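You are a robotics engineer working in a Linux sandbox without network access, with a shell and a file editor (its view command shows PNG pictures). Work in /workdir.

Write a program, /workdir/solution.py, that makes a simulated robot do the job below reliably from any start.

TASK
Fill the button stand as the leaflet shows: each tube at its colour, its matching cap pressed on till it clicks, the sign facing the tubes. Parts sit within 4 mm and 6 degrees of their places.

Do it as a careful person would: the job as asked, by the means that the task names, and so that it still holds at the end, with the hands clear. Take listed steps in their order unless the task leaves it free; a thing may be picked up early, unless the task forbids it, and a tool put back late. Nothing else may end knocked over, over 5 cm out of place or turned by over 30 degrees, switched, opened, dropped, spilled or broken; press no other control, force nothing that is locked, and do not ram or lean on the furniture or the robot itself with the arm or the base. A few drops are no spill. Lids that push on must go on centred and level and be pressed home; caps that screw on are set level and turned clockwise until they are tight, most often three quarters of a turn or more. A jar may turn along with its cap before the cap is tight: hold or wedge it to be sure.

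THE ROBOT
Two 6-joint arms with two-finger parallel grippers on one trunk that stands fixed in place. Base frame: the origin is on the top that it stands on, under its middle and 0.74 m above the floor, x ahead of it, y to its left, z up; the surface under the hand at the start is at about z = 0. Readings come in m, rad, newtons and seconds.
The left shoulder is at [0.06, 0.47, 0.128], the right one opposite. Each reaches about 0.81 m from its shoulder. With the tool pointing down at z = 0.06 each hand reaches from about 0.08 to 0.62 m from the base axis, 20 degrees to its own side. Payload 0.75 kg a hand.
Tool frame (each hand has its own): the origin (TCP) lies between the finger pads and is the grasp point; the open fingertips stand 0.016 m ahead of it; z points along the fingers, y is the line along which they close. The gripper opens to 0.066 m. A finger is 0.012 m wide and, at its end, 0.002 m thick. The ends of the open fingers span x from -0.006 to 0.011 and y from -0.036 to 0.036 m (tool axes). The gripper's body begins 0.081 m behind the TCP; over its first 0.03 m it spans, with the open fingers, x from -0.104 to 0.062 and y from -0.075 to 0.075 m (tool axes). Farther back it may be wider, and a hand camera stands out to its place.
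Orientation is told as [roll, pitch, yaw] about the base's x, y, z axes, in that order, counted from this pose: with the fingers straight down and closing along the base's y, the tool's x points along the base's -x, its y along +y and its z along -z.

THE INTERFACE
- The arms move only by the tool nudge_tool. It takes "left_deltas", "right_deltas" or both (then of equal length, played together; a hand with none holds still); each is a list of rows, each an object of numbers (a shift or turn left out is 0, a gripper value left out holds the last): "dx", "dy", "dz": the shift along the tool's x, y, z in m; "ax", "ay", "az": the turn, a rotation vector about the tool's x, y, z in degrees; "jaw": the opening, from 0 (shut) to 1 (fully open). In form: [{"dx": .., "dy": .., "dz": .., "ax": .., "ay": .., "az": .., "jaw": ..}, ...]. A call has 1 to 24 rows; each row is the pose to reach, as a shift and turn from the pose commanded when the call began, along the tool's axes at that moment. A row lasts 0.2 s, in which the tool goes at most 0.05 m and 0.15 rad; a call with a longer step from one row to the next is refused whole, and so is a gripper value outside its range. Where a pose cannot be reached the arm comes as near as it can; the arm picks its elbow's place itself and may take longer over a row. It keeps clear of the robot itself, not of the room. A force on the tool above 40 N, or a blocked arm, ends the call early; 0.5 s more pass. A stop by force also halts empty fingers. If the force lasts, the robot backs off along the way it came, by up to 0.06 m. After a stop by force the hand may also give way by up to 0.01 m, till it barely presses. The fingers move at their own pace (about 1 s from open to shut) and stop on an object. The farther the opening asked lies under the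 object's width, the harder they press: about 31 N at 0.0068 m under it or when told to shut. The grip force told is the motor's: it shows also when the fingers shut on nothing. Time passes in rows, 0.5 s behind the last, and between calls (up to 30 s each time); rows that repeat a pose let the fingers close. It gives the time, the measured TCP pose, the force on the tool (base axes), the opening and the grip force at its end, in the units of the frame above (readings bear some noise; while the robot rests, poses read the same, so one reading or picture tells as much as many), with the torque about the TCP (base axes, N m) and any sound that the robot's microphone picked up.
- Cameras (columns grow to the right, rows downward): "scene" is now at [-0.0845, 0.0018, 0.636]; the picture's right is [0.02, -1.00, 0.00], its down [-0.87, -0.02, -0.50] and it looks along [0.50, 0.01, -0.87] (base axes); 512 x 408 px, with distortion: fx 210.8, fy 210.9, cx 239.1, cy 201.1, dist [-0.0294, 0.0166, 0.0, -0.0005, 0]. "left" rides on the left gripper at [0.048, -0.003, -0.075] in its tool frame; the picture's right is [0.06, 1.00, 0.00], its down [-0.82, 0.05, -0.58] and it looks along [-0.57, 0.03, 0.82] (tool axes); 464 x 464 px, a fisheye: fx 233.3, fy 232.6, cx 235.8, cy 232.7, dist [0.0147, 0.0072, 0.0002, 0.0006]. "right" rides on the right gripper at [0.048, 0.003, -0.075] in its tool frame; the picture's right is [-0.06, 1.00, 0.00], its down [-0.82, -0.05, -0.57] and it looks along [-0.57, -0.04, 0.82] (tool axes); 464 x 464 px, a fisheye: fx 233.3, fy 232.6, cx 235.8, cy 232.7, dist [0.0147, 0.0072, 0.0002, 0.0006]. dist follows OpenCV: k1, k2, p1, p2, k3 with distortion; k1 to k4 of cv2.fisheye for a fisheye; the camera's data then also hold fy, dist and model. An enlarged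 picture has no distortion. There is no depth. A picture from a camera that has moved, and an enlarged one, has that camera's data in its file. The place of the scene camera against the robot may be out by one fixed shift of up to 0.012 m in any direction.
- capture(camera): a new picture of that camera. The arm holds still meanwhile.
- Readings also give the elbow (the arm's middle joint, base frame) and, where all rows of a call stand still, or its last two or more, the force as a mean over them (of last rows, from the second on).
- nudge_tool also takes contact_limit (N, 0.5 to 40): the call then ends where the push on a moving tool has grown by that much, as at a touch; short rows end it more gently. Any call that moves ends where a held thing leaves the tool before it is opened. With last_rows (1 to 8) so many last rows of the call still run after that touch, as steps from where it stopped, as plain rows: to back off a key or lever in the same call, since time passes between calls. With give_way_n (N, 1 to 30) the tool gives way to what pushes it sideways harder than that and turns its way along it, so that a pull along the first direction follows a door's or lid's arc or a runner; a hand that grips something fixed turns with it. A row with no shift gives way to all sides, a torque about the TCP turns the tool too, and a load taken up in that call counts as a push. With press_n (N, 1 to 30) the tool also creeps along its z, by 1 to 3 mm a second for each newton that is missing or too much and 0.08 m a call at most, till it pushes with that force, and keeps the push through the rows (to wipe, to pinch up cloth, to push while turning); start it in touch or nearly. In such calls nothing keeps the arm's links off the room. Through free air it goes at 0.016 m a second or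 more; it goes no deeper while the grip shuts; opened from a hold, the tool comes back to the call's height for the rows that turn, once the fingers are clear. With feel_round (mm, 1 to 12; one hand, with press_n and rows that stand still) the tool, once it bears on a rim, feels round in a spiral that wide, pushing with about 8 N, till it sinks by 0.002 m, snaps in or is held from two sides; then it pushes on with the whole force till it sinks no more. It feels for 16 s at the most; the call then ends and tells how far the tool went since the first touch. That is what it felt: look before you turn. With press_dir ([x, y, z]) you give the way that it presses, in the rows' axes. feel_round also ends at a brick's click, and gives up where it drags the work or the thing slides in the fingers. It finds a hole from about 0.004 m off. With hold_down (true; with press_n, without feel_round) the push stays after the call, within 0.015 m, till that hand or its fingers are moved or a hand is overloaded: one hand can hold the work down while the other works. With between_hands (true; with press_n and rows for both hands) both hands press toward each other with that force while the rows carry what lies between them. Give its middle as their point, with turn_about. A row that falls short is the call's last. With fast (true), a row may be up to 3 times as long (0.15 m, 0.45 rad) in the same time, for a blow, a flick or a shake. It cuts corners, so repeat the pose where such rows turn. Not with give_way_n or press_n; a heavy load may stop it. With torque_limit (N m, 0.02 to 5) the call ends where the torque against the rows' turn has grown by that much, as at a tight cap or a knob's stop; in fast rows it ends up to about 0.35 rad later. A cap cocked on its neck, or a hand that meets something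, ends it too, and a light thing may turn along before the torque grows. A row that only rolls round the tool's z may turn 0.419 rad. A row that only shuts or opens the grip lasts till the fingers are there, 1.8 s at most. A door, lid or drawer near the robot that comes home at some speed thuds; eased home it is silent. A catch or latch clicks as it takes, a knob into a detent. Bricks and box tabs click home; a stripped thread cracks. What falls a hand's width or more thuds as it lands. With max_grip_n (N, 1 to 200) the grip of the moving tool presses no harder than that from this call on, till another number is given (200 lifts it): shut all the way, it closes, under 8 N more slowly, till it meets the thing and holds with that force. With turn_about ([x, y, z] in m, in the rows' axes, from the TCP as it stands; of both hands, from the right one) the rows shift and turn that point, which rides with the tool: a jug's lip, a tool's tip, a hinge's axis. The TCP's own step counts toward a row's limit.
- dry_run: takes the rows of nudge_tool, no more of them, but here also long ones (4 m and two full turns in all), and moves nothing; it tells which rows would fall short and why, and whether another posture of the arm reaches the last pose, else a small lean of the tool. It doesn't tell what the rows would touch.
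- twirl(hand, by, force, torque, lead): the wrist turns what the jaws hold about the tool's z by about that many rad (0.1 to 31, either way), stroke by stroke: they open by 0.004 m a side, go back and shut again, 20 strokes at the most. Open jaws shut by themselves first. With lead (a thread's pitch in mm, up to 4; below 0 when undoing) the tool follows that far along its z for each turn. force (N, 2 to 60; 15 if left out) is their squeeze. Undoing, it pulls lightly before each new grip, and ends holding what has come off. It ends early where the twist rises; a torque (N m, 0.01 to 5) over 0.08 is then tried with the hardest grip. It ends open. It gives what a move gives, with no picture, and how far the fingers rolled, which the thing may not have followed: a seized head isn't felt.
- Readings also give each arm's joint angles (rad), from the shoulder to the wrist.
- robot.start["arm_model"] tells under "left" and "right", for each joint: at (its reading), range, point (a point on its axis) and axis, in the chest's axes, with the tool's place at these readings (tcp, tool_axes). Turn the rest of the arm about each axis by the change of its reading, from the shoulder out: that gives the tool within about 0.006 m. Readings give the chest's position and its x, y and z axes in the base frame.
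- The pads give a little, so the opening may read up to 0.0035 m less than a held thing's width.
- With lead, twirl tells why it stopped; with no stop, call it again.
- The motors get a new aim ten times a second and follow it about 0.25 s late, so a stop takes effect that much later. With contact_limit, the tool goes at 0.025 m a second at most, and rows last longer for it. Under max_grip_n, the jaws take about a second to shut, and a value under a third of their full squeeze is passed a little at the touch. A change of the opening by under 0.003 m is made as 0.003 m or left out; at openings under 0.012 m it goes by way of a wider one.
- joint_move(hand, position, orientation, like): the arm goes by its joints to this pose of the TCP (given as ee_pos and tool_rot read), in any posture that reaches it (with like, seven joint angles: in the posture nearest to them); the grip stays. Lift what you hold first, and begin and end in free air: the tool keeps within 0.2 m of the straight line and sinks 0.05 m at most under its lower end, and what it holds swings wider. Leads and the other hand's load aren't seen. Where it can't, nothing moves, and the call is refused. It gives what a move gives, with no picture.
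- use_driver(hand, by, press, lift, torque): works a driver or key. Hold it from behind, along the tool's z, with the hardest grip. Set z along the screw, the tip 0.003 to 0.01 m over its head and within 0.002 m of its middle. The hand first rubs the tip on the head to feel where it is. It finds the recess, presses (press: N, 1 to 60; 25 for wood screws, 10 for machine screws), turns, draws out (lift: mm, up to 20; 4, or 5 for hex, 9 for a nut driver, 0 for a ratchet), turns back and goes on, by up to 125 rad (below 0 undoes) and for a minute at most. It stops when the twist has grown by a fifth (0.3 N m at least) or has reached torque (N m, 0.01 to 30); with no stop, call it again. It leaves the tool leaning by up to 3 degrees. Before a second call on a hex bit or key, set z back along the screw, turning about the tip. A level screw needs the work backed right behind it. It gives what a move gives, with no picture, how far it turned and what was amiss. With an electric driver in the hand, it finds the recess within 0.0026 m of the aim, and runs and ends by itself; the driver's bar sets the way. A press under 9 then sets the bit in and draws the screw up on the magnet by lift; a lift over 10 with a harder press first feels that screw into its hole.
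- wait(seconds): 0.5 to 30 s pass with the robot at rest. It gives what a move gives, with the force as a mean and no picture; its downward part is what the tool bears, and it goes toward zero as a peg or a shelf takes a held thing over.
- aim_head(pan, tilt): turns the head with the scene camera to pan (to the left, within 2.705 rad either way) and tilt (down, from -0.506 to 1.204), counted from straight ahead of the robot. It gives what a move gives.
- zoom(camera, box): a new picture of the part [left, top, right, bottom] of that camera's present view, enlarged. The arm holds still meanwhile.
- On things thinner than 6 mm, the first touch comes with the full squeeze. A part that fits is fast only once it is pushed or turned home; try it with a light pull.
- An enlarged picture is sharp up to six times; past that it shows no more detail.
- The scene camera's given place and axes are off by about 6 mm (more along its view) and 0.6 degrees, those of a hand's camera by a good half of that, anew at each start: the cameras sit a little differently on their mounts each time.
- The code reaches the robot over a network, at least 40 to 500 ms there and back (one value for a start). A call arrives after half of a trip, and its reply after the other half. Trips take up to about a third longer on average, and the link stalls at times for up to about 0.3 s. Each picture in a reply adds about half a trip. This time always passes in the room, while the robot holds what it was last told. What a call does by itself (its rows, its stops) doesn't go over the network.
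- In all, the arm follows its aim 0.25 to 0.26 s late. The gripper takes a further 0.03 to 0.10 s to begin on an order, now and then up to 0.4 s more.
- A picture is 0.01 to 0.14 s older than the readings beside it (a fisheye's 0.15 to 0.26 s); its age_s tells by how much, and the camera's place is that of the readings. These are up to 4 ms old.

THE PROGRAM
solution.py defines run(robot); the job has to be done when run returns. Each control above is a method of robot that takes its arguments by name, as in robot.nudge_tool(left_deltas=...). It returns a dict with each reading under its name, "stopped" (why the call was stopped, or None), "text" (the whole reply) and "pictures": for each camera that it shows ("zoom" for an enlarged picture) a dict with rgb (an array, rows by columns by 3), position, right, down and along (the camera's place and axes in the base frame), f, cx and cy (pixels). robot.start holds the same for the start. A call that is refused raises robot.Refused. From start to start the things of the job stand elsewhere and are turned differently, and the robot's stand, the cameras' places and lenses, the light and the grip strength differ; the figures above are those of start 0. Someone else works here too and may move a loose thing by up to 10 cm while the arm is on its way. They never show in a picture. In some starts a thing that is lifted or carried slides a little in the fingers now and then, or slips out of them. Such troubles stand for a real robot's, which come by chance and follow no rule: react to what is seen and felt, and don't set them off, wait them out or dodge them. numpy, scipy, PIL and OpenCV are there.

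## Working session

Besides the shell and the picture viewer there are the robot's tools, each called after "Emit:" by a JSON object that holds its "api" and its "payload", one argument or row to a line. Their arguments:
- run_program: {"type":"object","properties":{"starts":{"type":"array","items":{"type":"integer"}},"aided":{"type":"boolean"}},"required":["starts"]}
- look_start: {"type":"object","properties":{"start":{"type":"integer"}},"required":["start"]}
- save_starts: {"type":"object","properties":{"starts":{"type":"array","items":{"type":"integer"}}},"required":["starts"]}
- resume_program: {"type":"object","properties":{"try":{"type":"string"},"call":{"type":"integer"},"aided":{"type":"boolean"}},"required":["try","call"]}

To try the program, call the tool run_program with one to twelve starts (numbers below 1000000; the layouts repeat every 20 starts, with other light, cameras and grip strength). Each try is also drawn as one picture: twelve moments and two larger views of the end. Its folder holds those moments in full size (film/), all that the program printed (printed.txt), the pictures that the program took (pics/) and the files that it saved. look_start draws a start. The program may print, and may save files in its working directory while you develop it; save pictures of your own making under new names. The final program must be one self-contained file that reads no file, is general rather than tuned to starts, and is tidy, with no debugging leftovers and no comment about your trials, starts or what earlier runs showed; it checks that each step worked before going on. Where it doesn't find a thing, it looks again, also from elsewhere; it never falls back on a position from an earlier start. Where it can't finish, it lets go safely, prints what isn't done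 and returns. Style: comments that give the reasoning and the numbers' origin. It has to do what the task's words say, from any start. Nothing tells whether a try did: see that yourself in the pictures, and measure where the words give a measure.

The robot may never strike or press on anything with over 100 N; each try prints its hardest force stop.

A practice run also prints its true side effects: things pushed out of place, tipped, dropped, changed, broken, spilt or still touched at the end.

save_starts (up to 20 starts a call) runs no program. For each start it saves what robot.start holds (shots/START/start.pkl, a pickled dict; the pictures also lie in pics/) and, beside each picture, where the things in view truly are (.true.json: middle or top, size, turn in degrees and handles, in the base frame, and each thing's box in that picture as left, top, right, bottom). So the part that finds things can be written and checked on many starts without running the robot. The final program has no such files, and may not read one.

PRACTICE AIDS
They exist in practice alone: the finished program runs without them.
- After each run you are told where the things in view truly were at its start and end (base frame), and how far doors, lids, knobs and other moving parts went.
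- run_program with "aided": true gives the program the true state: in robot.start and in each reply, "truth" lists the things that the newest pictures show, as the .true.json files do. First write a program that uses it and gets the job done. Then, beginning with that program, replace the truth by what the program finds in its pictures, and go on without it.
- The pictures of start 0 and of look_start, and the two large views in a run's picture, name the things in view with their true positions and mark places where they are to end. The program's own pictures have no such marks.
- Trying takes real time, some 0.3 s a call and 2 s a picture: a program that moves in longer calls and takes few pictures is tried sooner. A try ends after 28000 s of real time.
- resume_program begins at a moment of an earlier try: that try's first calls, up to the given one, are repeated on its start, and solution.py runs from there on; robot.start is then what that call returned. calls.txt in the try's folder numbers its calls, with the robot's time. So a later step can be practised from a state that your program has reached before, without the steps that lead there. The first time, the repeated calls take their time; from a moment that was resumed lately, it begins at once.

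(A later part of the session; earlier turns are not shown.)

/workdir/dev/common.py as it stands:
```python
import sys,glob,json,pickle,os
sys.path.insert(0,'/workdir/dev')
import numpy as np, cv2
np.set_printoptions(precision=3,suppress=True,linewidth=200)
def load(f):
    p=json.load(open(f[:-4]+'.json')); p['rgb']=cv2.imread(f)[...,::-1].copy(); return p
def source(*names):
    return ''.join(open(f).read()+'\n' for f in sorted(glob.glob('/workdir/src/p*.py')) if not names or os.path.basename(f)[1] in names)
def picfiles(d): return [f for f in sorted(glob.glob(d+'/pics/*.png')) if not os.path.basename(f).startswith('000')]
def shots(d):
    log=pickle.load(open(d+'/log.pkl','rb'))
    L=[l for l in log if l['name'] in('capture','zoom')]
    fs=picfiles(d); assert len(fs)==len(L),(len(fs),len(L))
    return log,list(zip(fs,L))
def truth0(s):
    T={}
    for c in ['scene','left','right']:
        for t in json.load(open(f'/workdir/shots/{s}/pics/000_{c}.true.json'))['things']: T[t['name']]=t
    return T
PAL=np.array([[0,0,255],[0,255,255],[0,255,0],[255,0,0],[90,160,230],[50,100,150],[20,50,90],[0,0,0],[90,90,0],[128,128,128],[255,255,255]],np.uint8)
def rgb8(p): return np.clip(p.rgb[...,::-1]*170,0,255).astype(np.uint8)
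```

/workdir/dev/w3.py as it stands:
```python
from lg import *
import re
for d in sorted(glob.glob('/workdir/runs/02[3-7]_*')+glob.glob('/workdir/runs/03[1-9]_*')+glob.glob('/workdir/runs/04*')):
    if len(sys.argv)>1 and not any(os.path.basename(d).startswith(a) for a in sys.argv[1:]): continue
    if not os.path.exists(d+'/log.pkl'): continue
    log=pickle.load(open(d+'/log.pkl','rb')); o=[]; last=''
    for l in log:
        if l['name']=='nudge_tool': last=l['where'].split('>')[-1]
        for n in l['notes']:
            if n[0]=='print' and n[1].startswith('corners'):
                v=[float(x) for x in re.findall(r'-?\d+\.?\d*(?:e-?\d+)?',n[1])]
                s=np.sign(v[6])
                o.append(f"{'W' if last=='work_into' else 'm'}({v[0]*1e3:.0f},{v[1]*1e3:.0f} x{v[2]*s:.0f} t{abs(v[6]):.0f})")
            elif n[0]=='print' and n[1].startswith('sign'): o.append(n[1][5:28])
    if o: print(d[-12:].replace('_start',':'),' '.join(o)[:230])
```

Emit:
{"api": "run_program", "payload": {
  "starts": [140,141,142,143,144,145,146,147,148,149],
  "aided": true
}}

```text
start 140: the program ran to its end; ended at 625 s after 378 calls; force stops 0; side effects: none; picture: runs/033_start140/film.png
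truly, at the start (base frame, m): button stand middle [0.374, -0.044, 0.02], turned 59.0 degrees; red button tube middle [0.272, 0.271, 0.045], turned 178.0 degrees; yellow button tube middle [0.259, 0.212, 0.045], turned 80.0 degrees; green button tube middle [0.174, 0.058, 0.045], turned 1.0 degrees; blue button tube middle [0.431, 0.181, 0.045], turned -19.0 degrees; buttons sign middle [0.454, -0.293, 0.085], turned -95.0 degrees; red button cap middle [0.355, -0.302, 0.01], turned -96.0 degrees; yellow button cap middle [0.221, -0.192, 0.01], turned -1.0 degrees; green button cap middle [0.253, -0.277, 0.01], turned -143.0 degrees; blue button cap middle [0.113, -0.202, 0.01], turned 154.0 degrees; sign holder middle [0.454, -0.293, 0.015], turned -95.0 degrees; leaflet middle [0.632, 0.091, 0.133], turned -88.0 degrees
truly, at the end (base frame, m): button stand middle [0.374, -0.044, 0.02], turned 59.0 degrees; red button tube middle [0.34, -0.126, 0.059], turned 129.0 degrees; yellow button tube middle [0.37, -0.075, 0.059], turned 34.0 degrees; green button tube middle [0.399, -0.025, 0.059], turned -31.0 degrees; blue button tube middle [0.429, 0.025, 0.059], turned -51.0 degrees; buttons sign middle [0.339, -0.024, 0.094], turned 59.0 degrees; red button cap middle [0.34, -0.126, 0.1], turned -142.0 degrees; yellow button cap middle [0.37, -0.075, 0.1], turned -1.0 degrees; green button cap middle [0.399, -0.025, 0.1], turned 171.0 degrees; blue button cap middle [0.429, 0.025, 0.1], turned 64.0 degrees; orange sieve middle [0.26, 0.508, 0.012], turned -65.0 degrees; purple sieve middle [0.385, 0.508, 0.012], turned 35.0 degrees; catch pan middle [0.26, 0.638, 0.012], turned -90.0 degrees; green sieve middle [0.385, 0.638, 0.012], turned -15.0 degrees;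 sign holder middle [0.454, -0.293, 0.015], turned -96.0 degrees; bead funnel middle [0.495, 0.66, 0.035], turned -90.0 degrees
All tubes, caps and the sign are in place.

start 141: the program ran to its end; ended at 589 s after 323 calls; force stops 0; side effects: none; picture: runs/033_start141/film.png
truly, at the start (base frame, m): button stand middle [0.278, 0.047, 0.02], turned 171.0 degrees; red button tube middle [0.405, 0.305, 0.045], turned -159.0 degrees; yellow button tube middle [0.324, 0.302, 0.045], turned -139.0 degrees; green button tube middle [0.19, 0.182, 0.045], turned -180.0 degrees; blue button tube middle [0.361, 0.232, 0.045], turned -19.0 degrees; buttons sign middle [0.346, -0.249, 0.085], turned -93.0 degrees; red button cap middle [0.28, -0.124, 0.01], turned -35.0 degrees; yellow button cap middle [0.096, -0.189, 0.01], turned -132.0 degrees; green button cap middle [0.232, -0.207, 0.01], turned 127.0 degrees; blue button cap middle [0.234, -0.318, 0.01], turned 19.0 degrees; leaflet middle [0.563, 0.043, 0.133], turned -94.0 degrees; sign holder middle [0.346, -0.249, 0.015], turned -93.0 degrees
truly, at the end (base frame, m): button stand middle [0.278, 0.047, 0.02], turned 171.0 degrees; red button tube middle [0.366, 0.046, 0.059], turned 178.0 degrees; yellow button tube middle [0.308, 0.054, 0.059], turned -165.0 degrees; green button tube middle [0.251, 0.063, 0.059], turned -172.0 degrees; blue button tube middle [0.194, 0.071, 0.059], turned -41.0 degrees; buttons sign middle [0.272, 0.009, 0.094], turned 171.0 degrees; red button cap middle [0.366, 0.046, 0.1], turned -29.0 degrees; yellow button cap middle [0.308, 0.054, 0.1], turned 129.0 degrees; green button cap middle [0.251, 0.063, 0.1], turned 149.0 degrees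; blue button cap middle [0.194, 0.071, 0.1], turned -33.0 degrees; purple sieve middle [0.335, 0.608, 0.012], turned 35.0 degrees; orange sieve middle [0.21, 0.608, 0.012], turned -65.0 degrees; sign holder middle [0.339, -0.25, 0.015], turned -94.0 degrees; green sieve middle [0.335, 0.738, 0.012], turned -15.0 degrees; bead funnel middle [0.445, 0.76, 0.035], turned -90.0 degrees
All tubes, caps and the sign are in place.

start 142: the program ran to its end; ended at 589 s after 340 calls; force stops 0; side effects: none; picture: runs/033_start142/film.png
truly, at the start (base frame, m): button stand middle [0.255, 0.022, 0.02], turned -21.0 degrees; red button tube middle [0.411, 0.355, 0.045], turned 113.0 degrees; yellow button tube middle [0.406, 0.283, 0.045], turned 52.0 degrees; green button tube middle [0.209, 0.207, 0.045], turned -143.0 degrees; blue button tube middle [0.272, 0.222, 0.045], turned -81.0 degrees; buttons sign middle [0.39, -0.273, 0.085], turned -91.0 degrees; red button cap middle [0.275, -0.153, 0.01], turned 97.0 degrees; yellow button cap middle [0.134, -0.119, 0.01], turned 170.0 degrees; green button cap middle [0.216, -0.189, 0.01], turned -91.0 degrees; blue button cap middle [0.201, -0.257, 0.01], turned 63.0 degrees; sign holder middle [0.39, -0.273, 0.015], turned -91.0 degrees; leaflet middle [0.566, 0.004, 0.133], turned -85.0 degrees; purple sieve middle [0.335, 0.558, 0.012], turned 35.0 degrees; orange sieve middle [0.21, 0.558, 0.012], turned -65.0 degrees
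truly, at the end (base frame, m): button stand middle [0.255, 0.022, 0.02], turned -21.0 degrees; red button tube middle [0.17, 0.043, 0.059], turned 84.0 degrees; yellow button tube middle [0.223, 0.022, 0.059], turned 31.0 degrees; green button tube middle [0.278, 0.001, 0.059], turned -163.0 degrees; blue button tube middle [0.332, -0.019, 0.059], turned -86.0 degrees; buttons sign middle [0.268, 0.058, 0.094], turned -21.0 degrees; red button cap middle [0.17, 0.043, 0.1], turned 151.0 degrees; yellow button cap middle [0.223, 0.022, 0.1], turned -150.0 degrees; green button cap middle [0.278, 0.001, 0.1], turned -22.0 degrees; blue button cap middle [0.332, -0.019, 0.1], turned 53.0 degrees; purple sieve middle [0.335, 0.558, 0.012], turned 35.0 degrees; orange sieve middle [0.21, 0.558, 0.012], turned -65.0 degrees; sign holder middle [0.387, -0.273, 0.015], turned -91.0 degrees; green sieve middle [0.335, 0.688, 0.012], turned -15.0 degrees; catch pan middle [0.21, 0.688, 0.012], turned -90.0 degrees; bead funnel middle [0.445, 0.71, 0.035], turned -90.0 degrees
All tubes, caps and the sign are in place.

start 143: the program ran to its end; ended at 748 s after 383 calls; force stops 0; side effects: none; picture: runs/033_start143/film.png
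truly, at the start (base frame, m): button stand middle [0.397, 0.043, 0.02], turned 2.0 degrees; red button tube middle [0.438, 0.226, 0.045], turned -106.0 degrees; yellow button tube middle [0.384, 0.37, 0.045], turned 138.0 degrees; green button tube middle [0.282, 0.178, 0.045], turned 44.0 degrees; blue button tube middle [0.285, 0.262, 0.045], turned 141.0 degrees; buttons sign middle [0.479, -0.209, 0.085], turned -81.0 degrees; red button cap middle [0.301, -0.121, 0.01], turned 64.0 degrees; yellow button cap middle [0.222, -0.014, 0.01], turned 156.0 degrees; green button cap middle [0.27, -0.285, 0.01], turned -113.0 degrees; blue button cap middle [0.105, -0.133, 0.01], turned 168.0 degrees; sign holder middle [0.479, -0.209, 0.015], turned -81.0 degrees; leaflet middle [0.643, 0.114, 0.133], turned -92.0 degrees; purple sieve middle [0.385, 0.558, 0.012], turned 35.0 degrees; orange sieve middle [0.26, 0.558, 0.012], turned -65.0 degrees
truly, at the end (base frame, m): button stand middle [0.397, 0.043, 0.02], turned 2.0 degrees; red button tube middle [0.311, 0.028, 0.059], turned -134.0 degrees; yellow button tube middle [0.368, 0.03, 0.059], turned 124.0 degrees; green button tube middle [0.427, 0.032, 0.059], turned 70.0 degrees; blue button tube middle [0.484, 0.035, 0.059], turned -173.0 degrees; buttons sign middle [0.395, 0.078, 0.094], turned 2.0 degrees; red button cap middle [0.311, 0.028, 0.1], turned 96.0 degrees; yellow button cap middle [0.368, 0.03, 0.1], turned 128.0 degrees; green button cap middle [0.427, 0.032, 0.1], turned -171.0 degrees; blue button cap middle [0.484, 0.035, 0.1], turned -115.0 degrees; orange sieve middle [0.26, 0.558, 0.012], turned -65.0 degrees; purple sieve middle [0.385, 0.558, 0.012], turned 35.0 degrees; catch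 pan middle [0.26, 0.688, 0.012], turned -90.0 degrees; green sieve middle [0.385, 0.688, 0.012], turned -15.0 degrees; sign holder middle [0.475, -0.209, 0.015], turned -81.0 degrees; bead funnel middle [0.495, 0.71, 0.035], turned -90.0 degrees
All tubes, caps and the sign are in place.

start 144: the program ran to its end; ended at 901 s after 428 calls; force stops 0; side effects: none; picture: runs/033_start144/film.png
truly, at the start (base frame, m): button stand middle [0.4, -0.065, 0.02], turned 15.0 degrees; red button tube middle [0.286, 0.284, 0.045], turned 56.0 degrees; yellow button tube middle [0.358, 0.252, 0.045], turned -144.0 degrees; green button tube middle [0.173, 0.13, 0.045], turned -43.0 degrees; blue button tube middle [0.306, 0.17, 0.045], turned 95.0 degrees; buttons sign middle [0.452, -0.361, 0.085], turned -65.0 degrees; red button cap middle [0.349, -0.214, 0.01], turned 104.0 degrees; yellow button cap middle [0.143, -0.113, 0.01], turned 96.0 degrees; green button cap middle [0.317, -0.287, 0.01], turned 28.0 degrees; blue button cap middle [0.25, -0.279, 0.01], turned 119.0 degrees; leaflet middle [0.658, 0.043, 0.133], turned -91.0 degrees; sign holder middle [0.452, -0.361, 0.015], turned -65.0 degrees; purple sieve middle [0.385, 0.458, 0.012], turned 35.0 degrees; orange sieve middle [0.26, 0.458, 0.012], turned -65.0 degrees
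truly, at the end (base frame, m): button stand middle [0.4, -0.065, 0.02], turned 15.0 degrees; red button tube middle [0.319, -0.099, 0.059], turned 66.0 degrees; yellow button tube middle [0.376, -0.084, 0.059], turned 101.0 degrees; green button tube middle [0.432, -0.069, 0.059], turned -78.0 degrees; blue button tube middle [0.487, -0.054, 0.059], turned 20.0 degrees; buttons sign middle [0.388, -0.026, 0.094], turned 15.0 degrees; red button cap middle [0.319, -0.099, 0.1], turned 134.0 degrees; yellow button cap middle [0.376, -0.084, 0.1], turned 66.0 degrees; green button cap middle [0.432, -0.069, 0.1], turned 90.0 degrees; blue button cap middle [0.487, -0.054, 0.1], turned 74.0 degrees; orange sieve middle [0.26, 0.458, 0.012], turned -65.0 degrees; purple sieve middle [0.385, 0.458, 0.012], turned 35.0 degrees; catch pan middle [0.26, 0.588, 0.012], turned -90.0 degrees; sign holder middle [0.45, -0.363, 0.015], turned -65.0 degrees; green sieve middle [0.385, 0.588, 0.012], turned -15.0 degrees; bead funnel middle [0.495, 0.61, 0.035], turned -90.0 degrees
All tubes, caps and the sign are in place.

start 145: the program ran to its end; ended at 747 s after 359 calls; force stops 0; side effects: none; picture: runs/033_start145/film.png
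truly, at the start (base frame, m): button stand middle [0.373, 0.026, 0.02], turned 13.0 degrees; red button tube middle [0.312, 0.306, 0.045], turned -133.0 degrees; yellow button tube middle [0.384, 0.295, 0.045], turned 89.0 degrees; green button tube middle [0.299, 0.217, 0.045], turned -4.0 degrees; blue button tube middle [0.442, 0.17, 0.045], turned -175.0 degrees; buttons sign middle [0.48, -0.265, 0.085], turned -89.0 degrees; red button cap middle [0.305, -0.103, 0.01], turned -55.0 degrees; yellow button cap middle [0.121, -0.078, 0.01], turned 152.0 degrees; green button cap middle [0.212, -0.282, 0.01], turned -91.0 degrees; blue button cap middle [0.305, -0.181, 0.01], turned 21.0 degrees; sign holder middle [0.48, -0.265, 0.015], turned -89.0 degrees; leaflet middle [0.638, 0.072, 0.133], turned -94.0 degrees
truly, at the end (base frame, m): button stand middle [0.373, 0.026, 0.02], turned 13.0 degrees; red button tube middle [0.291, -0.005, 0.059], turned -165.0 degrees; yellow button tube middle [0.348, 0.008, 0.059], turned 102.0 degrees; green button tube middle [0.404, 0.021, 0.059], turned 24.0 degrees; blue button tube middle [0.462, 0.034, 0.059], turned -148.0 degrees; buttons sign middle [0.364, 0.066, 0.094], turned 13.0 degrees; red button cap middle [0.291, -0.005, 0.1], turned -72.0 degrees; yellow button cap middle [0.348, 0.008, 0.1], turned -136.0 degrees; green button cap middle [0.404, 0.021, 0.1], turned -168.0 degrees; blue button cap middle [0.462, 0.034, 0.1], turned 64.0 degrees; orange sieve middle [0.26, 0.558, 0.012], turned -65.0 degrees; purple sieve middle [0.385, 0.558, 0.012], turned 35.0 degrees; catch pan middle [0.26, 0.688, 0.012], turned -90.0 degrees; sign holder middle [0.48, -0.265, 0.015], turned -89.0 degrees;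 green sieve middle [0.385, 0.688, 0.012], turned -15.0 degrees; bead funnel middle [0.495, 0.71, 0.035], turned -90.0 degrees
All tubes, caps and the sign are in place.

start 146: the program ran to its end; ended at 785 s after 420 calls; force stops 0; side effects: none; picture: runs/033_start146/film.png
truly, at the start (base frame, m): button stand middle [0.389, -0.051, 0.02], turned -56.0 degrees; red button tube middle [0.433, 0.173, 0.045], turned 100.0 degrees; yellow button tube middle [0.337, 0.295, 0.045], turned 126.0 degrees; green button tube middle [0.367, 0.199, 0.045], turned -40.0 degrees; blue button tube middle [0.288, 0.115, 0.045], turned -85.0 degrees; buttons sign middle [0.445, -0.327, 0.085], turned -90.0 degrees; red button cap middle [0.353, -0.242, 0.01], turned 91.0 degrees; yellow button cap middle [0.193, -0.201, 0.01], turned -93.0 degrees; green button cap middle [0.318, -0.32, 0.01], turned 106.0 degrees; blue button cap middle [0.203, -0.295, 0.01], turned -27.0 degrees; sign holder middle [0.445, -0.327, 0.015], turned -90.0 degrees; leaflet middle [0.634, -0.099, 0.133], turned -93.0 degrees; purple sieve middle [0.385, 0.458, 0.012], turned 35.0 degrees; orange sieve middle [0.26, 0.458, 0.012], turned -65.0 degrees
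truly, at the end (base frame, m): button stand middle [0.389, -0.051, 0.02], turned -56.0 degrees; red button tube middle [0.33, 0.014, 0.059], turned 74.0 degrees; yellow button tube middle [0.363, -0.035, 0.059], turned 69.0 degrees; green button tube middle [0.395, -0.083, 0.059], turned -68.0 degrees; blue button tube middle [0.428, -0.13, 0.059], turned -66.0 degrees; buttons sign middle [0.421, -0.031, 0.094], turned -56.0 degrees; red button cap middle [0.33, 0.014, 0.1], turned -175.0 degrees; yellow button cap middle [0.363, -0.035, 0.1], turned -88.0 degrees; green button cap middle [0.395, -0.083, 0.1], turned 171.0 degrees; blue button cap middle [0.428, -0.13, 0.1], turned -7.0 degrees; orange sieve middle [0.26, 0.458, 0.012], turned -65.0 degrees; purple sieve middle [0.385, 0.458, 0.012], turned 35.0 degrees; catch pan middle [0.26, 0.588, 0.012], turned -90.0 degrees; green sieve middle [0.385, 0.588, 0.012], turned -15.0 degrees; sign holder middle [0.44, -0.326, 0.015], turned -91.0 degrees; bead funnel middle [0.495, 0.61, 0.035], turned -90.0 degrees
All tubes, caps and the sign are in place.

start 147: the program ran to its end; ended at 838 s after 511 calls; force stops 0; side effects: none; picture: runs/033_start147/film.png
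truly, at the start (base frame, m): button stand middle [0.318, -0.006, 0.02], turned 10.0 degrees; red button tube middle [0.282, 0.3, 0.045], turned -11.0 degrees; yellow button tube middle [0.416, 0.229, 0.045], turned 76.0 degrees; green button tube middle [0.073, 0.081, 0.045], turned -174.0 degrees; blue button tube middle [0.259, 0.138, 0.045], turned -102.0 degrees; buttons sign middle [0.425, -0.269, 0.085], turned -108.0 degrees; red button cap middle [0.304, -0.125, 0.01], turned 4.0 degrees; yellow button cap middle [0.07, -0.141, 0.01], turned 158.0 degrees; green button cap middle [0.208, -0.325, 0.01], turned -57.0 degrees; blue button cap middle [0.157, -0.184, 0.01], turned -99.0 degrees; sign holder middle [0.425, -0.269, 0.015], turned -108.0 degrees; leaflet middle [0.598, 0.153, 0.133], turned -88.0 degrees
truly, at the end (base frame, m): button stand middle [0.318, -0.006, 0.02], turned 10.0 degrees; red button tube middle [0.235, -0.033, 0.059], turned -47.0 degrees; yellow button tube middle [0.291, -0.022, 0.059], turned 86.0 degrees; green button tube middle [0.349, -0.012, 0.059], turned -167.0 degrees; blue button tube middle [0.405, -0.003, 0.059], turned -65.0 degrees; buttons sign middle [0.31, 0.034, 0.094], turned 10.0 degrees; red button cap middle [0.235, -0.033, 0.1], turned -15.0 degrees; yellow button cap middle [0.291, -0.022, 0.1], turned 93.0 degrees; green button cap middle [0.349, -0.012, 0.1], turned -2.0 degrees; blue button cap middle [0.405, -0.003, 0.1], turned 180.0 degrees; purple sieve middle [0.335, 0.558, 0.012], turned 35.0 degrees; orange sieve middle [0.21, 0.558, 0.012], turned -65.0 degrees; sign holder middle [0.422, -0.27, 0.015], turned -108.0 degrees; green sieve middle [0.335, 0.688, 0.012], turned -15.0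 degrees; catch pan middle [0.21, 0.688, 0.012], turned -90.0 degrees; bead funnel middle [0.445, 0.71, 0.035], turned -90.0 degrees
All tubes, caps and the sign are in place.

start 148: the program ran to its end; ended at 672 s after 373 calls; force stops 0; side effects: none; picture: runs/033_start148/film.png
truly, at the start (base frame, m): button stand middle [0.274, -0.001, 0.02], turned -15.0 degrees; red button tube middle [0.331, 0.146, 0.045], turned 171.0 degrees; yellow button tube middle [0.368, 0.301, 0.045], turned 10.0 degrees; green button tube middle [0.234, 0.181, 0.045], turned -18.0 degrees; blue button tube middle [0.379, 0.211, 0.045], turned -37.0 degrees; buttons sign middle [0.516, -0.256, 0.085], turned -60.0 degrees; red button cap middle [0.316, -0.172, 0.01], turned -39.0 degrees; yellow button cap middle [0.168, -0.162, 0.01], turned 120.0 degrees; green button cap middle [0.355, -0.284, 0.01], turned 38.0 degrees; blue button cap middle [0.196, -0.336, 0.01], turned 12.0 degrees; leaflet middle [0.563, 0.15, 0.133], turned -88.0 degrees; sign holder middle [0.516, -0.256, 0.015], turned -60.0 degrees
truly, at the end (base frame, m): button stand middle [0.274, -0.001, 0.02], turned -15.0 degrees; red button tube middle [0.187, 0.01, 0.059], turned 170.0 degrees; yellow button tube middle [0.243, -0.005, 0.059], turned -5.0 degrees; green button tube middle [0.3, -0.02, 0.059], turned -3.0 degrees; blue button tube middle [0.356, -0.034, 0.059], turned -18.0 degrees; buttons sign middle [0.284, 0.035, 0.094], turned -15.0 degrees; red button cap middle [0.187, 0.01, 0.1], turned 63.0 degrees; yellow button cap middle [0.243, -0.005, 0.1], turned 165.0 degrees; green button cap middle [0.3, -0.02, 0.1], turned 24.0 degrees; blue button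 cap middle [0.356, -0.034, 0.1], turned 71.0 degrees; orange sieve middle [0.26, 0.558, 0.012], turned -65.0 degrees; purple sieve middle [0.385, 0.558, 0.012], turned 35.0 degrees; catch pan middle [0.26, 0.688, 0.012], turned -90.0 degrees; green sieve middle [0.385, 0.688, 0.012], turned -15.0 degrees; sign holder middle [0.513, -0.257, 0.015], turned -60.0 degrees; bead funnel middle [0.495, 0.71, 0.035], turned -90.0 degrees
All tubes, caps and the sign are in place.

start 149: the program ran to its end; ended at 596 s after 337 calls; force stops 0; side effects: none; picture: runs/033_start149/film.png
truly, at the start (base frame, m): button stand middle [0.33, 0.014, 0.02], turned 43.0 degrees; red button tube middle [0.201, 0.323, 0.045], turned 79.0 degrees; yellow button tube middle [0.341, 0.378, 0.045], turned -104.0 degrees; green button tube middle [0.142, 0.238, 0.045], turned -133.0 degrees; blue button tube middle [0.379, 0.305, 0.045], turned 13.0 degrees; buttons sign middle [0.432, -0.289, 0.085], turned -90.0 degrees; red button cap middle [0.319, -0.185, 0.01], turned -112.0 degrees; yellow button cap middle [0.123, -0.15, 0.01], turned 43.0 degrees; green button cap middle [0.351, -0.287, 0.01], turned 9.0 degrees; blue button cap middle [0.247, -0.306, 0.01], turned -76.0 degrees; sign holder middle [0.432, -0.289, 0.015], turned -90.0 degrees; leaflet middle [0.627, 0.043, 0.133], turned -85.0 degrees; purple sieve middle [0.385, 0.558, 0.012], turned 35.0 degrees; orange sieve middle [0.26, 0.558, 0.012], turned -65.0 degrees
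truly, at the end (base frame, m): button stand middle [0.33, 0.014, 0.02], turned 43.0 degrees; red button tube middle [0.274, -0.055, 0.059], turned 121.0 degrees; yellow button tube middle [0.317, -0.015, 0.059], turned -166.0 degrees; green button tube middle [0.36, 0.024, 0.059], turned -151.0 degrees; blue button tube middle [0.402, 0.063, 0.059], turned -47.0 degrees; buttons sign middle [0.305, 0.042, 0.094], turned 42.0 degrees; red button cap middle [0.274, -0.055, 0.1], turned -101.0 degrees; yellow button cap middle [0.317, -0.015, 0.1], turned 10.0 degrees; green button cap middle [0.36, 0.024, 0.1], turned 67.0 degrees; blue button cap middle [0.402, 0.063, 0.1], turned -158.0 degrees; orange sieve middle [0.26, 0.558, 0.012], turned -65.0 degrees; purple sieve middle [0.385, 0.558, 0.012], turned 35.0 degrees; sign holder middle [0.431, -0.29, 0.015], turned -91.0 degrees; catch pan middle [0.26, 0.688, 0.012], turned -90.0 degrees; green sieve middle [0.385, 0.688, 0.012], turned -15.0 degrees; bead funnel middle [0.495, 0.71, 0.035], turned -90.0 degrees
All tubes, caps and the sign are in place.
```

```bash
cd /workdir/dev; python3 sm.py 033; python3 w3.py 033 | cut -c1-220; grep -h "^end" ../runs/033_start*/printed.txt
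```

```text
033_start140 378 snaps 4  tube[1.4 0.7 0.4 0.6] t0 cap[1.4 0.7 0.5 0.7] t0 sign[-0.9 2.1 0.0] t2 
033_start141 323 snaps 4  tube[0.8 0.6 0.5 1.5] t0 cap[0.8 0.7 0.5 1.5] t0 sign[-0.0 0.3 0.0] t0 
033_start142 340 snaps 4  tube[1.2 1.0 0.6 1.4] t0 cap[1.2 1.1 0.7 1.4] t0 sign[-0.8 0.1 0.0] t0 
033_start143 383 snaps 4  tube[0.5 0.4 0.6 1.0] t0 cap[0.6 0.5 0.7 1.1] t0 sign[-0.8 -3.2 0.0] t2 
033_start144 428 snaps 4  tube[0.1 0.9 0.9 0.2] t0 cap[0.3 1.0 0.9 0.3] t0 sign[-1.5 2.6 0.0] t3 
     110:yellow tube: the yellow tube left the fingers
     126:yellow tube: the yellow tube left the fingers
033_start145 359 snaps 4  tube[0.3 0.6 0.2 1.5] t0 cap[0.4 0.7 0.3 1.6] t0 sign[0.2 2.8 0.0] t3 
033_start146 420 snaps 4  tube[0.6 1.3 1.3 0.3] t0 cap[0.7 1.4 1.3 0.5] t0 sign[1.3 -0.5 0.0] t0 
     66:red tube: it met the hole's rim
     109:yellow tube: it met the hole's rim
     129:yellow tube: it met the hole's rim
033_start147 511 snaps 4  tube[0.6 1.0 0.9 0.8] t0 cap[0.7 1.0 0.9 0.9] t0 sign[-0.9 2.6 0.0] t2 
     172:blue tube: it met the hole's rim
     287:green cap: it didn't click
     412:sign: it isn't seen down in its slot
     445:sign: no camera shows it
033_start148 373 snaps 4  tube[0.2 0.1 1.1 1.5] t0 cap[0.3 0.3 1.1 1.6] t0 sign[0.3 -0.8 0.0] t0 
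     167:red cap: the red cap left the fingers
033_start149 337 snaps 4  tube[1.0 0.4 1.2 1.6] t0 cap[1.1 0.5 1.2 1.6] t0 sign[0.8 -0.7 0.0] t0 
     234:blue cap: it isn't where it was
     249:blue cap: it isn't between the fingers
033:140 m(-21,7 x-11 t12) W(-10,6 x2 t6) m(23,24 x1 t1)
033:141 m(-13,13 x-13 t11) W(-5,12 x0 t7) m(19,22 x-2 t1)
033:142 m(-10,16 x-12 t11) W(-3,15 x-1 t8) m(15,18 x1 t1)
033:143 m(-12,13 x-10 t11) W(-2,16 x-2 t8) m(13,15 x1 t1)
033:144 m(-6,20 x-12 t11) W(-2,16 x-1 t8) m(18,25 x-0 t3)
033:145 m(-6,20 x-12 t11) W(-3,14 x0 t7) m(18,26 x0 t3)
033:146 m(-8,19 x-12 t11) W(-10,9 x-1 t8) m(23,25 x1 t1)
033:147 m(-7,19 x-12 t10) W(-7,11 x-3 t8) m(-1,26 x-6 t11)  it isn't seen down in   no camera shows it m(-17,9 x-14 t11) W(-10,10 x-3 t8) m(18,26 x-4 t4)
033:148 m(-19,-1 x-7 t7) m(-10,17 x-11 t11) W(-2,15 x-1 t7) m(14,25 x-2 t4)
033:149 m(-10,16 x-13 t11) W(-6,12 x-0 t8) m(20,24 x4 t2)
```

```bash
cd /workdir/dev; for r in 022 023 024 025 026 027 028 029 030 031 032 033; do python3 sm.py $r 2>/dev/null | grep -o "^0[0-9a-z_]* \|sign\[.*" | paste - - ; done | awk '{print}' | cut -c1-70 | column -c 200; cat sm.py
```

```text
# summary of runs: sm.py 012 [v]
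import sys; args=sys.argv[1:]; sys.argv=['x']
from lg import *
import re
verbose='v' in args
for d in sorted((d for a in args if a!='v' for d in glob.glob(f'/workdir/runs/{a}*')),key=lambda d:(d.split('_start')[0],int(d.split('start')[-1]))):
    try: log=pickle.load(open(d+'/log.pkl','rb'))
    except Exception as e: print(d,'no log'); continue
    tr={}; o=[]
    for l in log:
        tr.update({t['name']:t for t in l['truth'] or []})
        for x in l['text'].split('\n'):
            if x.startswith('heard') and x!='heard: snap': o.append(f"{l['n']}!{x[7:]}@{l['where'][-22:]}")
        for n in l['notes']:
            if n[0]=='print' and (verbose or not re.match(r'corners|down|end|.* is off by|All tubes',n[1])): o.append(f"{l['n']}:{n[1]}")
    e=''
    if tr:
        S=pose(tr['button stand']['centre'][:2]+[.04],turn(Z,np.radians(tr['button stand']['yaw'])))
        for k in ('tube','cap'):
            E=[];Tl=[]
            for c in COLOURS:
                t=tr[f'{c} button {k}']; p=apply(inv(S),t['centre'])-[0,0,.019 if k=='tube' else .0597]
                E.append(length(p-Stand.HOLES).min()*1e3); Tl.append(t['tilt'])
            e+=f' {k}{f(E)} t{max(Tl)}'
        t=tr['buttons sign']; e+=f" sign{f(apply(inv(S),t['centre'])-[0,.0382,.054],1e3)} t{t['tilt']}"
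    print(d.split('/')[-1],len(log),'snaps',sum('snap' in l['text'] for l in log),e,''.join('\n     '+x for x in o))bash: column: command not found
```

```bash
cd /workdir/dev; python3 lg.py 033_start146 52-75 'red tube' | grep -v 'settle nudg' | cut -c1-230; echo; python3 lg.py 033_start146 96-140 'yellow tube' | grep -v 'settle nudg' | cut -c1-230
```

```text
52 deliver>put_tube>hover>sight capt l | stand [-0.5 0.9 0.4][-0.0 0.0 -0.2] 221/0.47 | stand [-0.5 0.9 0.4][-0.0 0.0 -0.2] 221/0.47 | red tube [-0.0 0.0 0.1][-0.1 -0.0 0.0] 112/0.69 | red tube [0.8 0.1 -0.4][-0.5 1.0 0.1] 91/0.56
57 deliver>put_tube>hover>sight capt l | stand [-0.2 0.0 -0.2][-0.0 -0.0 -0.1] 214/0.46 | stand [-0.2 0.0 -0.2][-0.0 -0.0 -0.1] 214/0.46 | red tube [0.0 0.0 -0.1][0.1 -0.0 -0.0] 106/0.65 | red tube [2.0 -0.1 -1.4][-0.1 4.4 0.0] 55
62 deliver>put_tube>hover>sight capt l | stand [0.3 0.4 0.1][0.0 -0.0 0.1] 209/0.45 | stand [0.3 0.4 0.1][0.0 -0.0 0.1] 209/0.45 | red tube [0.9 0.2 -0.5][-0.5 1.2 0.1] 91/0.56 | red tube [1.0 0.2 -0.5][-0.5 1.3 0.1] 88/0.54 | red
64 deliver>put_tube>hover>sight capt l | stand [-0.3 -0.0 0.2][-0.0 0.0 -0.0] 185/0.42 | stand [-0.3 -0.0 0.2][-0.0 0.0 -0.0] 185/0.42 | red tube [-1.1 -0.1 0.7][0.5 -1.1 -0.1] 113/0.69 | red tube [2.8 0.5 -2.5][-1.2 5.0 0.3] 51/0
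65 deliver>put_tube>lower nudg l n18 p[335.3 19.5 107.3] F[0.7 -1.8 2.3] o30.2 contact=8 STOP stopped in row 9 (.. the force on the tool ch <redube [331 9 85] t2>
66 deliver>put_tube>lower nudg l n15 p[334.8 20.1 107.9] F[-1.3 3.3 -1.6] o30.2 contact=8 STOP stopped in row 6 (.. the force on the tool ch || red tube: it met the hole's rim <redube [331 10 85] t1>
67 deliver>put_tube nudg l n6 p[334.3 21.6 127.1] F[-0.4 0.9 -2.0] o30.2 <redube [330 12 105] t2>
68 deliver>put_tube nudg l n2 p[334.4 20.8 135.7] F[0.5 -1.1 -1.5] o30.2 <redube [330 11 113] t2>
69 deliver>put_tube>sight capt l | stand [0.0 0.0 0.1][0.0 -0.0 -0.0] 166/0.37 | stand [0.0 0.0 0.1][0.0 -0.0 -0.0] 166/0.37 | red tube [-0.2 -0.0 -1.0][0.1 2.6 -0.0] 92/0.56 | red tube [-0.3 0.0 -0.8][0.1 2.7 -0.0] 91/0.56 <redub
74 deliver>put_tube>hover>sight capt l | stand [0.0 0.5 -0.2][-0.0 0.0 -0.0] 178/0.38 | stand [0.0 0.5 -0.2][-0.0 0.0 -0.0] 178/0.38 | red tube [0.4 -0.1 -0.8][0.0 -0.3 -0.0] 97/0.60 | red tube [1.5 0.3 -2.1][-1.0 6.3 0.3] 51/0.31

96  nudg l n9 p[335.3 309.9 111.5] F[0.6 0.9 -2.4] o30.2 <yelube [332 299 88] t1>
97  nudg l n2 p[338.1 305.5 120.1] F[0.4 0.4 -1.5] o30.2 <yelube [336 294 96] t1>
98 deliver>travel nudg l n18 p[369.2 -27.3 204.6] F[0.4 -1.6 0.6] o30.2 <yelube [365 -37 181] t1>
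99 deliver>put_tube>sight capt l | stand [-0.3 0.3 -0.3][-0.1 -0.0 -0.1] 246/0.67 | stand [-0.3 0.3 -0.3][-0.1 -0.1 -0.1] 246/0.67 | yellow tube [-1.2 0.2 -1.5][0.8 -0.9 -0.3] 107/0.66 | yellow tube [-1.2 0.2 -1.5][0.8 -0.9 -0.3] 
104 deliver>put_tube>hover>sight capt l | stand [-0.3 1.0 0.7][-0.1 0.0 -0.0] 146/0.39 | stand [-0.3 1.0 0.7][-0.1 0.0 -0.0] 146/0.39 | yellow tube [0.1 -0.2 0.1][-0.3 0.4 0.2] 113/0.69 | yellow tube [0.4 -0.2 -0.0][-0.7 1.9 0.3] 
107 deliver>put_tube>hover>sight capt l | stand [-0.3 -0.1 0.0][-0.0 -0.0 -0.0] 157/0.42 | stand [-0.3 -0.1 0.0][-0.0 -0.0 -0.0] 157/0.42 | yellow tube [0.1 0.1 -0.1][0.1 -0.0 -0.0] 108/0.66 | yellow tube [0.4 -0.1 -0.3][0.6 1.9 -
108 deliver>put_tube>lower nudg l n18 p[368.0 -26.4 106.9] F[0.5 -0.9 -0.4] o30.2 contact=8 STOP stopped in row 10 .. the force on the tool ch <yelube [363 -36 83] t1>
109 deliver>put_tube>lower nudg l n14 p[367.8 -25.8 106.5] F[-1.0 1.5 -0.6] o30.2 contact=8 STOP stopped in row 5 (.. the force on the tool ch || yellow tube: it met the hole's rim <yelube [363 -34 83] t3>
110 deliver>put_tube nudg l n6 p[366.7 -24.5 124.5] F[0.2 0.6 -1.7] o30.2 <yelube [361 -33 101] t4>
111 deliver>put_tube nudg l n2 p[367.5 -25.9 134.7] F[0.7 -1.0 -1.3] o30.2 <yelube [362 -35 111] t3>
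112 deliver>put_tube>sight capt l | stand [-0.0 -0.2 0.1][-0.0 -0.0 -0.0] 205/0.55 | stand [-0.0 -0.2 0.1][-0.0 -0.0 -0.0] 205/0.55 | yellow tube [-0.4 -0.1 -0.1][-0.3 3.1 0.1] 103/0.63 | yellow tube [-0.2 -0.0 -0.5][-0.2 2.9 0.1]
116 deliver>put_tube>hover>sight capt l | stand [-0.3 0.5 0.2][-0.1 -0.1 0.0] 178/0.49 | stand [-0.3 0.5 0.2][-0.1 -0.1 0.0] 178/0.49 | yellow tube [-0.4 0.1 -2.1][0.1 0.2 -0.0] 91/0.56 | yellow tube [0.5 0.0 -1.5][-0.0 7.6 0.0] 3
120 deliver>put_tube>hover>sight capt l | stand [0.0 0.4 0.0][-0.0 0.1 -0.0] 153/0.42 | stand [0.0 0.4 0.0][-0.0 0.1 -0.0] 153/0.42 | yellow tube [0.3 -0.1 2.3][-0.1 -0.0 0.1] 109/0.67 | yellow tube [1.0 0.1 1.1][-0.7 3.9 0.4] 61/
125 deliver>put_tube>hover>sight capt l | stand [0.0 -0.2 -0.1][-0.0 0.0 -0.0] 164/0.45 | stand [0.0 -0.2 -0.1][-0.0 0.0 -0.0] 164/0.45 | yellow tube [0.0 0.0 -0.0][-0.0 -0.1 0.0] 106/0.65 | yellow tube [-0.5 -0.1 0.2][-0.1 0.8 0.
127 deliver>put_tube>hover>sight capt l | stand [0.0 -0.0 0.1][0.0 -0.0 -0.0] 156/0.43 | stand [0.0 -0.0 0.1][0.0 -0.0 -0.0] 156/0.43 | yellow tube [0.1 0.0 -0.2][0.0 -0.1 -0.0] 107/0.66 | yellow tube [1.3 0.2 -1.3][-0.8 5.1 0.5] 
128 deliver>put_tube>lower nudg l n18 p[367.7 -25.1 106.9] F[0.2 0.3 -1.5] o30.2 contact=8 STOP stopped in row 11 .. the force on the tool ch <yelube [363 -35 83] t1>
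129 deliver>put_tube>lower nudg l n15 p[368.2 -25.9 106.4] F[0.1 0.8 0.3] o30.2 contact=8 STOP stopped in row 7 (.. the force on the tool ch || yellow tube: it met the hole's rim <yelube [364 -35 83] t5>
130 deliver>put_tube nudg l n6 p[366.2 -23.1 121.9] F[-0.2 0.4 -2.5] o30.2 <yelube [361 -32 98] t7>
131 deliver>put_tube nudg l n2 p[369.7 -25.9 140.8] F[2.2 -3.9 -0.8] o30.2 <yelube [365 -36 117] t4>
132 deliver>put_tube>sight capt l | stand [-0.1 -0.5 0.3][-0.0 0.1 -0.0] 221/0.60 | stand [-0.1 -0.5 0.3][-0.0 0.1 -0.0] 221/0.60 | yellow tube [0.9 -0.2 -0.5][-0.4 3.6 0.2] 95/0.58 | yellow tube [-0.9 0.1 0.4][0.0 5.8 -0.0] 110/0
135 deliver>put_tube>hover>sight capt l | stand [-0.3 0.8 0.1][-0.0 -0.0 -0.0] 158/0.43 | stand [-0.3 0.8 0.1][-0.0 -0.0 -0.0] 158/0.43 | yellow tube [0.7 -0.1 0.0][-0.3 3.9 0.1] 92/0.56 | yellow tube [2.4 0.0 4.2][-0.1 5.3 0.0] 8
136 deliver>put_tube>lower nudg l n19 p[368.6 -27.3 84.0] F[-2.1 2.1 2.5] o30.2 contact=8 STOP stopped in row 19 .. the force on the tool ch <yelube [364 -36 60] t4>
137 deliver>put_tube>lower nudg l n7 p[368.3 -27.1 84.1] F[-0.7 1.8 1.2] o30.2 contact=8 STOP stopped in row 6 (.. the force on the tool ch <yelube [364 -36 60] t4>
138 deliver>put_tube>let_go>jaws nudg l n1 p[367.4 -27.1 83.6] F[-0.4 1.3 0.3] o54.2 <yelube [363 -34 59] t0>
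139 deliver>put_tube>let_go nudg l n9 p[367.8 -25.2 121.9] F[0.2 0.0 -1.6] o54.2 <yelube [363 -34 59] t0>
140 deliver>put_tube>let_go nudg l n2 p[367.3 -27.9 138.0] F[1.0 -2.5 -1.0] o54.2 <yelube [363 -34 59] t0>
```

```bash
cd /workdir/dev; python3 lg.py 033_start146 42-80 'red tube' | sed -e 's/|.*</ </' | cut -c1-170; python3 dr.py 033_start146 47,64,107 1.5
```

```text
42 grasp capt l  <redube [433 173 45] t0>
43 grasp>jaws nudg l n1 p[435.1 183.8 66.7] F[0.2 0.7 2.5] o30.4 <redube [433 173 45] t0>
44  nudg l n9 p[432.0 186.5 102.3] F[0.3 0.7 -2.4] o30.4 <redube [429 175 81] t2>
45  nudg l n5 p[434.0 184.5 119.9] F[0.3 -0.5 -2.5] o30.4 <redube [432 173 98] t0>
46 deliver>travel nudg l n11 p[334.3 24.0 202.5] F[-2.6 4.3 -2.7] o30.2 <redube [332 14 179] t3>
47 deliver>put_tube>sight capt l  <redube [332 14 180] t3>
48 deliver>put_tube>hover>settle nudg l n21 p[337.7 20.8 124.9] F[0.0 -0.3 -0.1] o30.2 <redube [335 11 102] t1>
49 deliver>put_tube>hover>settle nudg l n8 p[330.8 24.1 110.4] F[1.8 -3.2 0.1] o30.2 <redube [328 15 88] t0>
50 deliver>put_tube>hover>settle nudg l n11 p[335.8 23.0 122.6] F[1.9 -2.2 0.5] o30.2 <redube [333 13 100] t0>
51 deliver>put_tube>hover>settle nudg l n8 p[333.9 24.9 113.8] F[1.1 -2.4 1.1] o30.2 <redube [331 15 91] t0>
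52 deliver>put_tube>hover>sight capt l  <redube [331 15 91] t0>
53 deliver>put_tube>hover>settle nudg l n10 p[332.1 23.9 114.2] F[2.8 -3.8 -0.8] o30.2 <redube [328 14 91] t0>
54 deliver>put_tube>hover>settle nudg l n10 p[335.4 23.1 119.5] F[2.6 -3.7 -0.3] o30.2 <redube [331 13 97] t0>
55 deliver>put_tube>hover>settle nudg l n9 p[332.2 23.5 117.4] F[2.6 -3.6 1.2] o30.2 <redube [328 14 94] t0>
56 deliver>put_tube>hover>settle nudg l n9 p[334.7 24.5 120.1] F[2.2 -3.3 1.3] o30.2 <redube [331 15 97] t0>
57 deliver>put_tube>hover>sight capt l  <redube [331 15 97] t0>
58 deliver>put_tube>hover>settle nudg l n9 p[335.1 22.9 121.4] F[1.5 -1.2 1.1] o30.2 <redube [331 13 98] t1>
59 deliver>put_tube>hover>settle nudg l n8 p[332.9 24.8 119.9] F[2.3 -1.8 0.3] o30.2 <redube [329 15 97] t0>
60 deliver>put_tube>hover>settle nudg l n9 p[335.2 22.6 122.4] F[0.9 -1.3 1.1] o30.2 <redube [331 13 99] t1>
61 deliver>put_tube>hover>settle nudg l n8 p[332.7 24.6 115.9] F[0.5 -0.5 0.6] o30.2 <redube [328 15 93] t0>
62 deliver>put_tube>hover>sight capt l  <redube [328 15 93] t0>
63 deliver>put_tube>hover>settle nudg l n9 p[334.2 22.0 115.6] F[1.2 -2.0 0.1] o30.2 <redube [330 12 93] t1>
64 deliver>put_tube>hover>sight capt l  <redube [330 12 93] t1>
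65 deliver>put_tube>lower nudg l n18 p[335.3 19.5 107.3] F[0.7 -1.8 2.3] o30.2 contact=8 STOP stopped in row 9 (.. the force on the tool ch <redube [331 9 85] t2>
66 deliver>put_tube>lower nudg l n15 p[334.8 20.1 107.9] F[-1.3 3.3 -1.6] o30.2 contact=8 STOP stopped in row 6 (.. the force on the tool ch  <redube [331 10 85] t1>
67 deliver>put_tube nudg l n6 p[334.3 21.6 127.1] F[-0.4 0.9 -2.0] o30.2 <redube [330 12 105] t2>
68 deliver>put_tube nudg l n2 p[334.4 20.8 135.7] F[0.5 -1.1 -1.5] o30.2 <redube [330 11 113] t2>
69 deliver>put_tube>sight capt l  <redube [330 11 113] t2>
70 deliver>put_tube>hover>settle nudg l n8 p[336.4 22.7 125.0] F[2.4 -4.4 -0.9] o30.2 <redube [333 12 102] t1>
71 deliver>put_tube>hover>settle nudg l n8 p[334.5 23.3 123.8] F[1.6 -2.7 0.4] o30.2 <redube [331 13 101] t1>
72 deliver>put_tube>hover>settle nudg l n8 p[334.8 23.9 122.9] F[0.9 -1.0 0.0] o30.2 <redube [331 14 100] t0>
73 deliver>put_tube>hover>settle nudg l n8 p[332.6 23.1 118.8] F[0.2 -0.7 1.9] o30.2 <redube [329 13 96] t0>
74 deliver>put_tube>hover>sight capt l  <redube [329 13 96] t0>
75 deliver>put_tube>hover>settle nudg l n9 p[333.5 23.4 115.7] F[-0.2 1.1 0.6] o30.2 <redube [330 13 93] t1>
76 deliver>put_tube>hover>sight capt l  <redube [330 13 93] t1>
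77 deliver>put_tube>lower nudg l n18 p[333.2 23.6 81.9] F[-0.5 -1.1 1.7] o30.2 contact=8 STOP stopped in row 16 .. the force on the tool ch <redube [330 14 59] t1>
78 deliver>put_tube>lower nudg l n7 p[333.2 23.3 82.0] F[0.0 -0.1 1.7] o30.2 contact=8 STOP stopped in row 6 (.. the force on the tool ch <redube [330 14 59] t0>
79 deliver>put_tube>let_go>jaws nudg l n1 p[332.1 25.4 81.7] F[0.9 0.6 0.1] o54.2 <redube [330 14 59] t0>
80 deliver>put_tube>let_go nudg l n9 p[330.9 26.1 120.5] F[1.0 0.3 -1.9] o54.2 <redube [330 14 59] t0>
```

```bash
cd /workdir/dev; for r in 025 027 031 032 033; do python3 sm.py $r 2>/dev/null | grep -o "^0[0-9a-z_]* \|sign\[.*" | paste - - ; done | sed -e 's/_start/:/; s/\tsign//' | paste - - - - ; grep -c "rim" ../runs/02[5-9]*/printed.txt ../runs/03*/printed.txt | grep -v ":0"
```

```text
025:120 [0.1 0.4 0.0] t0 	025:121 [-1.0 0.1 0.0] t0 	025:122 [0.3 -2.7 0.0] t3 	025:123 [0.3 -0.2 0.0] t0 
025:124 [-0.1 0.1 0.0] t0 	025:125 [0.3 -1.3 0.0] t0 	025:126 [1.3 -0.5 0.0] t0 	025:127 [0.1 2.4 0.0] t2 
025:128 [0.1 0.1 0.0] t0 	025:129 [0.2 -2.8 0.0] t2 	027:130 [-1.1 0.4 -0.0] t0 	027:131 [0.8 -0.4 0.0] t0 
027:132 [0.5 -0.7 0.0] t0 	027:133 [0.6 -3.2 -0.0] t2 	027:134 [-1.2 -3.1 0.0] t2 	027:135 [-0.7 -0.2 0.0] t0 
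027:136 [-0.8 2.1 0.0] t2 	027:137 [1.0 0.4 0.0] t0 	027:138 [-180.7 173.2 -9.0] t2 	027:139 [-0.2 0.1 0.0] t0 
031:130 [-1.1 0.4 -0.0] t0 	031:138 [162.8 -190.0 -14.0] t0 	032:138 [0.3 -1.2 0.0] t0 	033:140 [-0.9 2.1 0.0] t2 
033:141 [-0.0 0.3 0.0] t0 	033:142 [-0.8 0.1 0.0] t0 	033:143 [-0.8 -3.2 0.0] t2 	033:144 [-1.5 2.6 0.0] t3 
033:145 [0.2 2.8 0.0] t3 	033:146 [1.3 -0.5 0.0] t0 	033:147 [-0.9 2.6 0.0] t2 	033:148 [0.3 -0.8 0.0] t0 
033:149 [0.8 -0.7 0.0] t0 			
```

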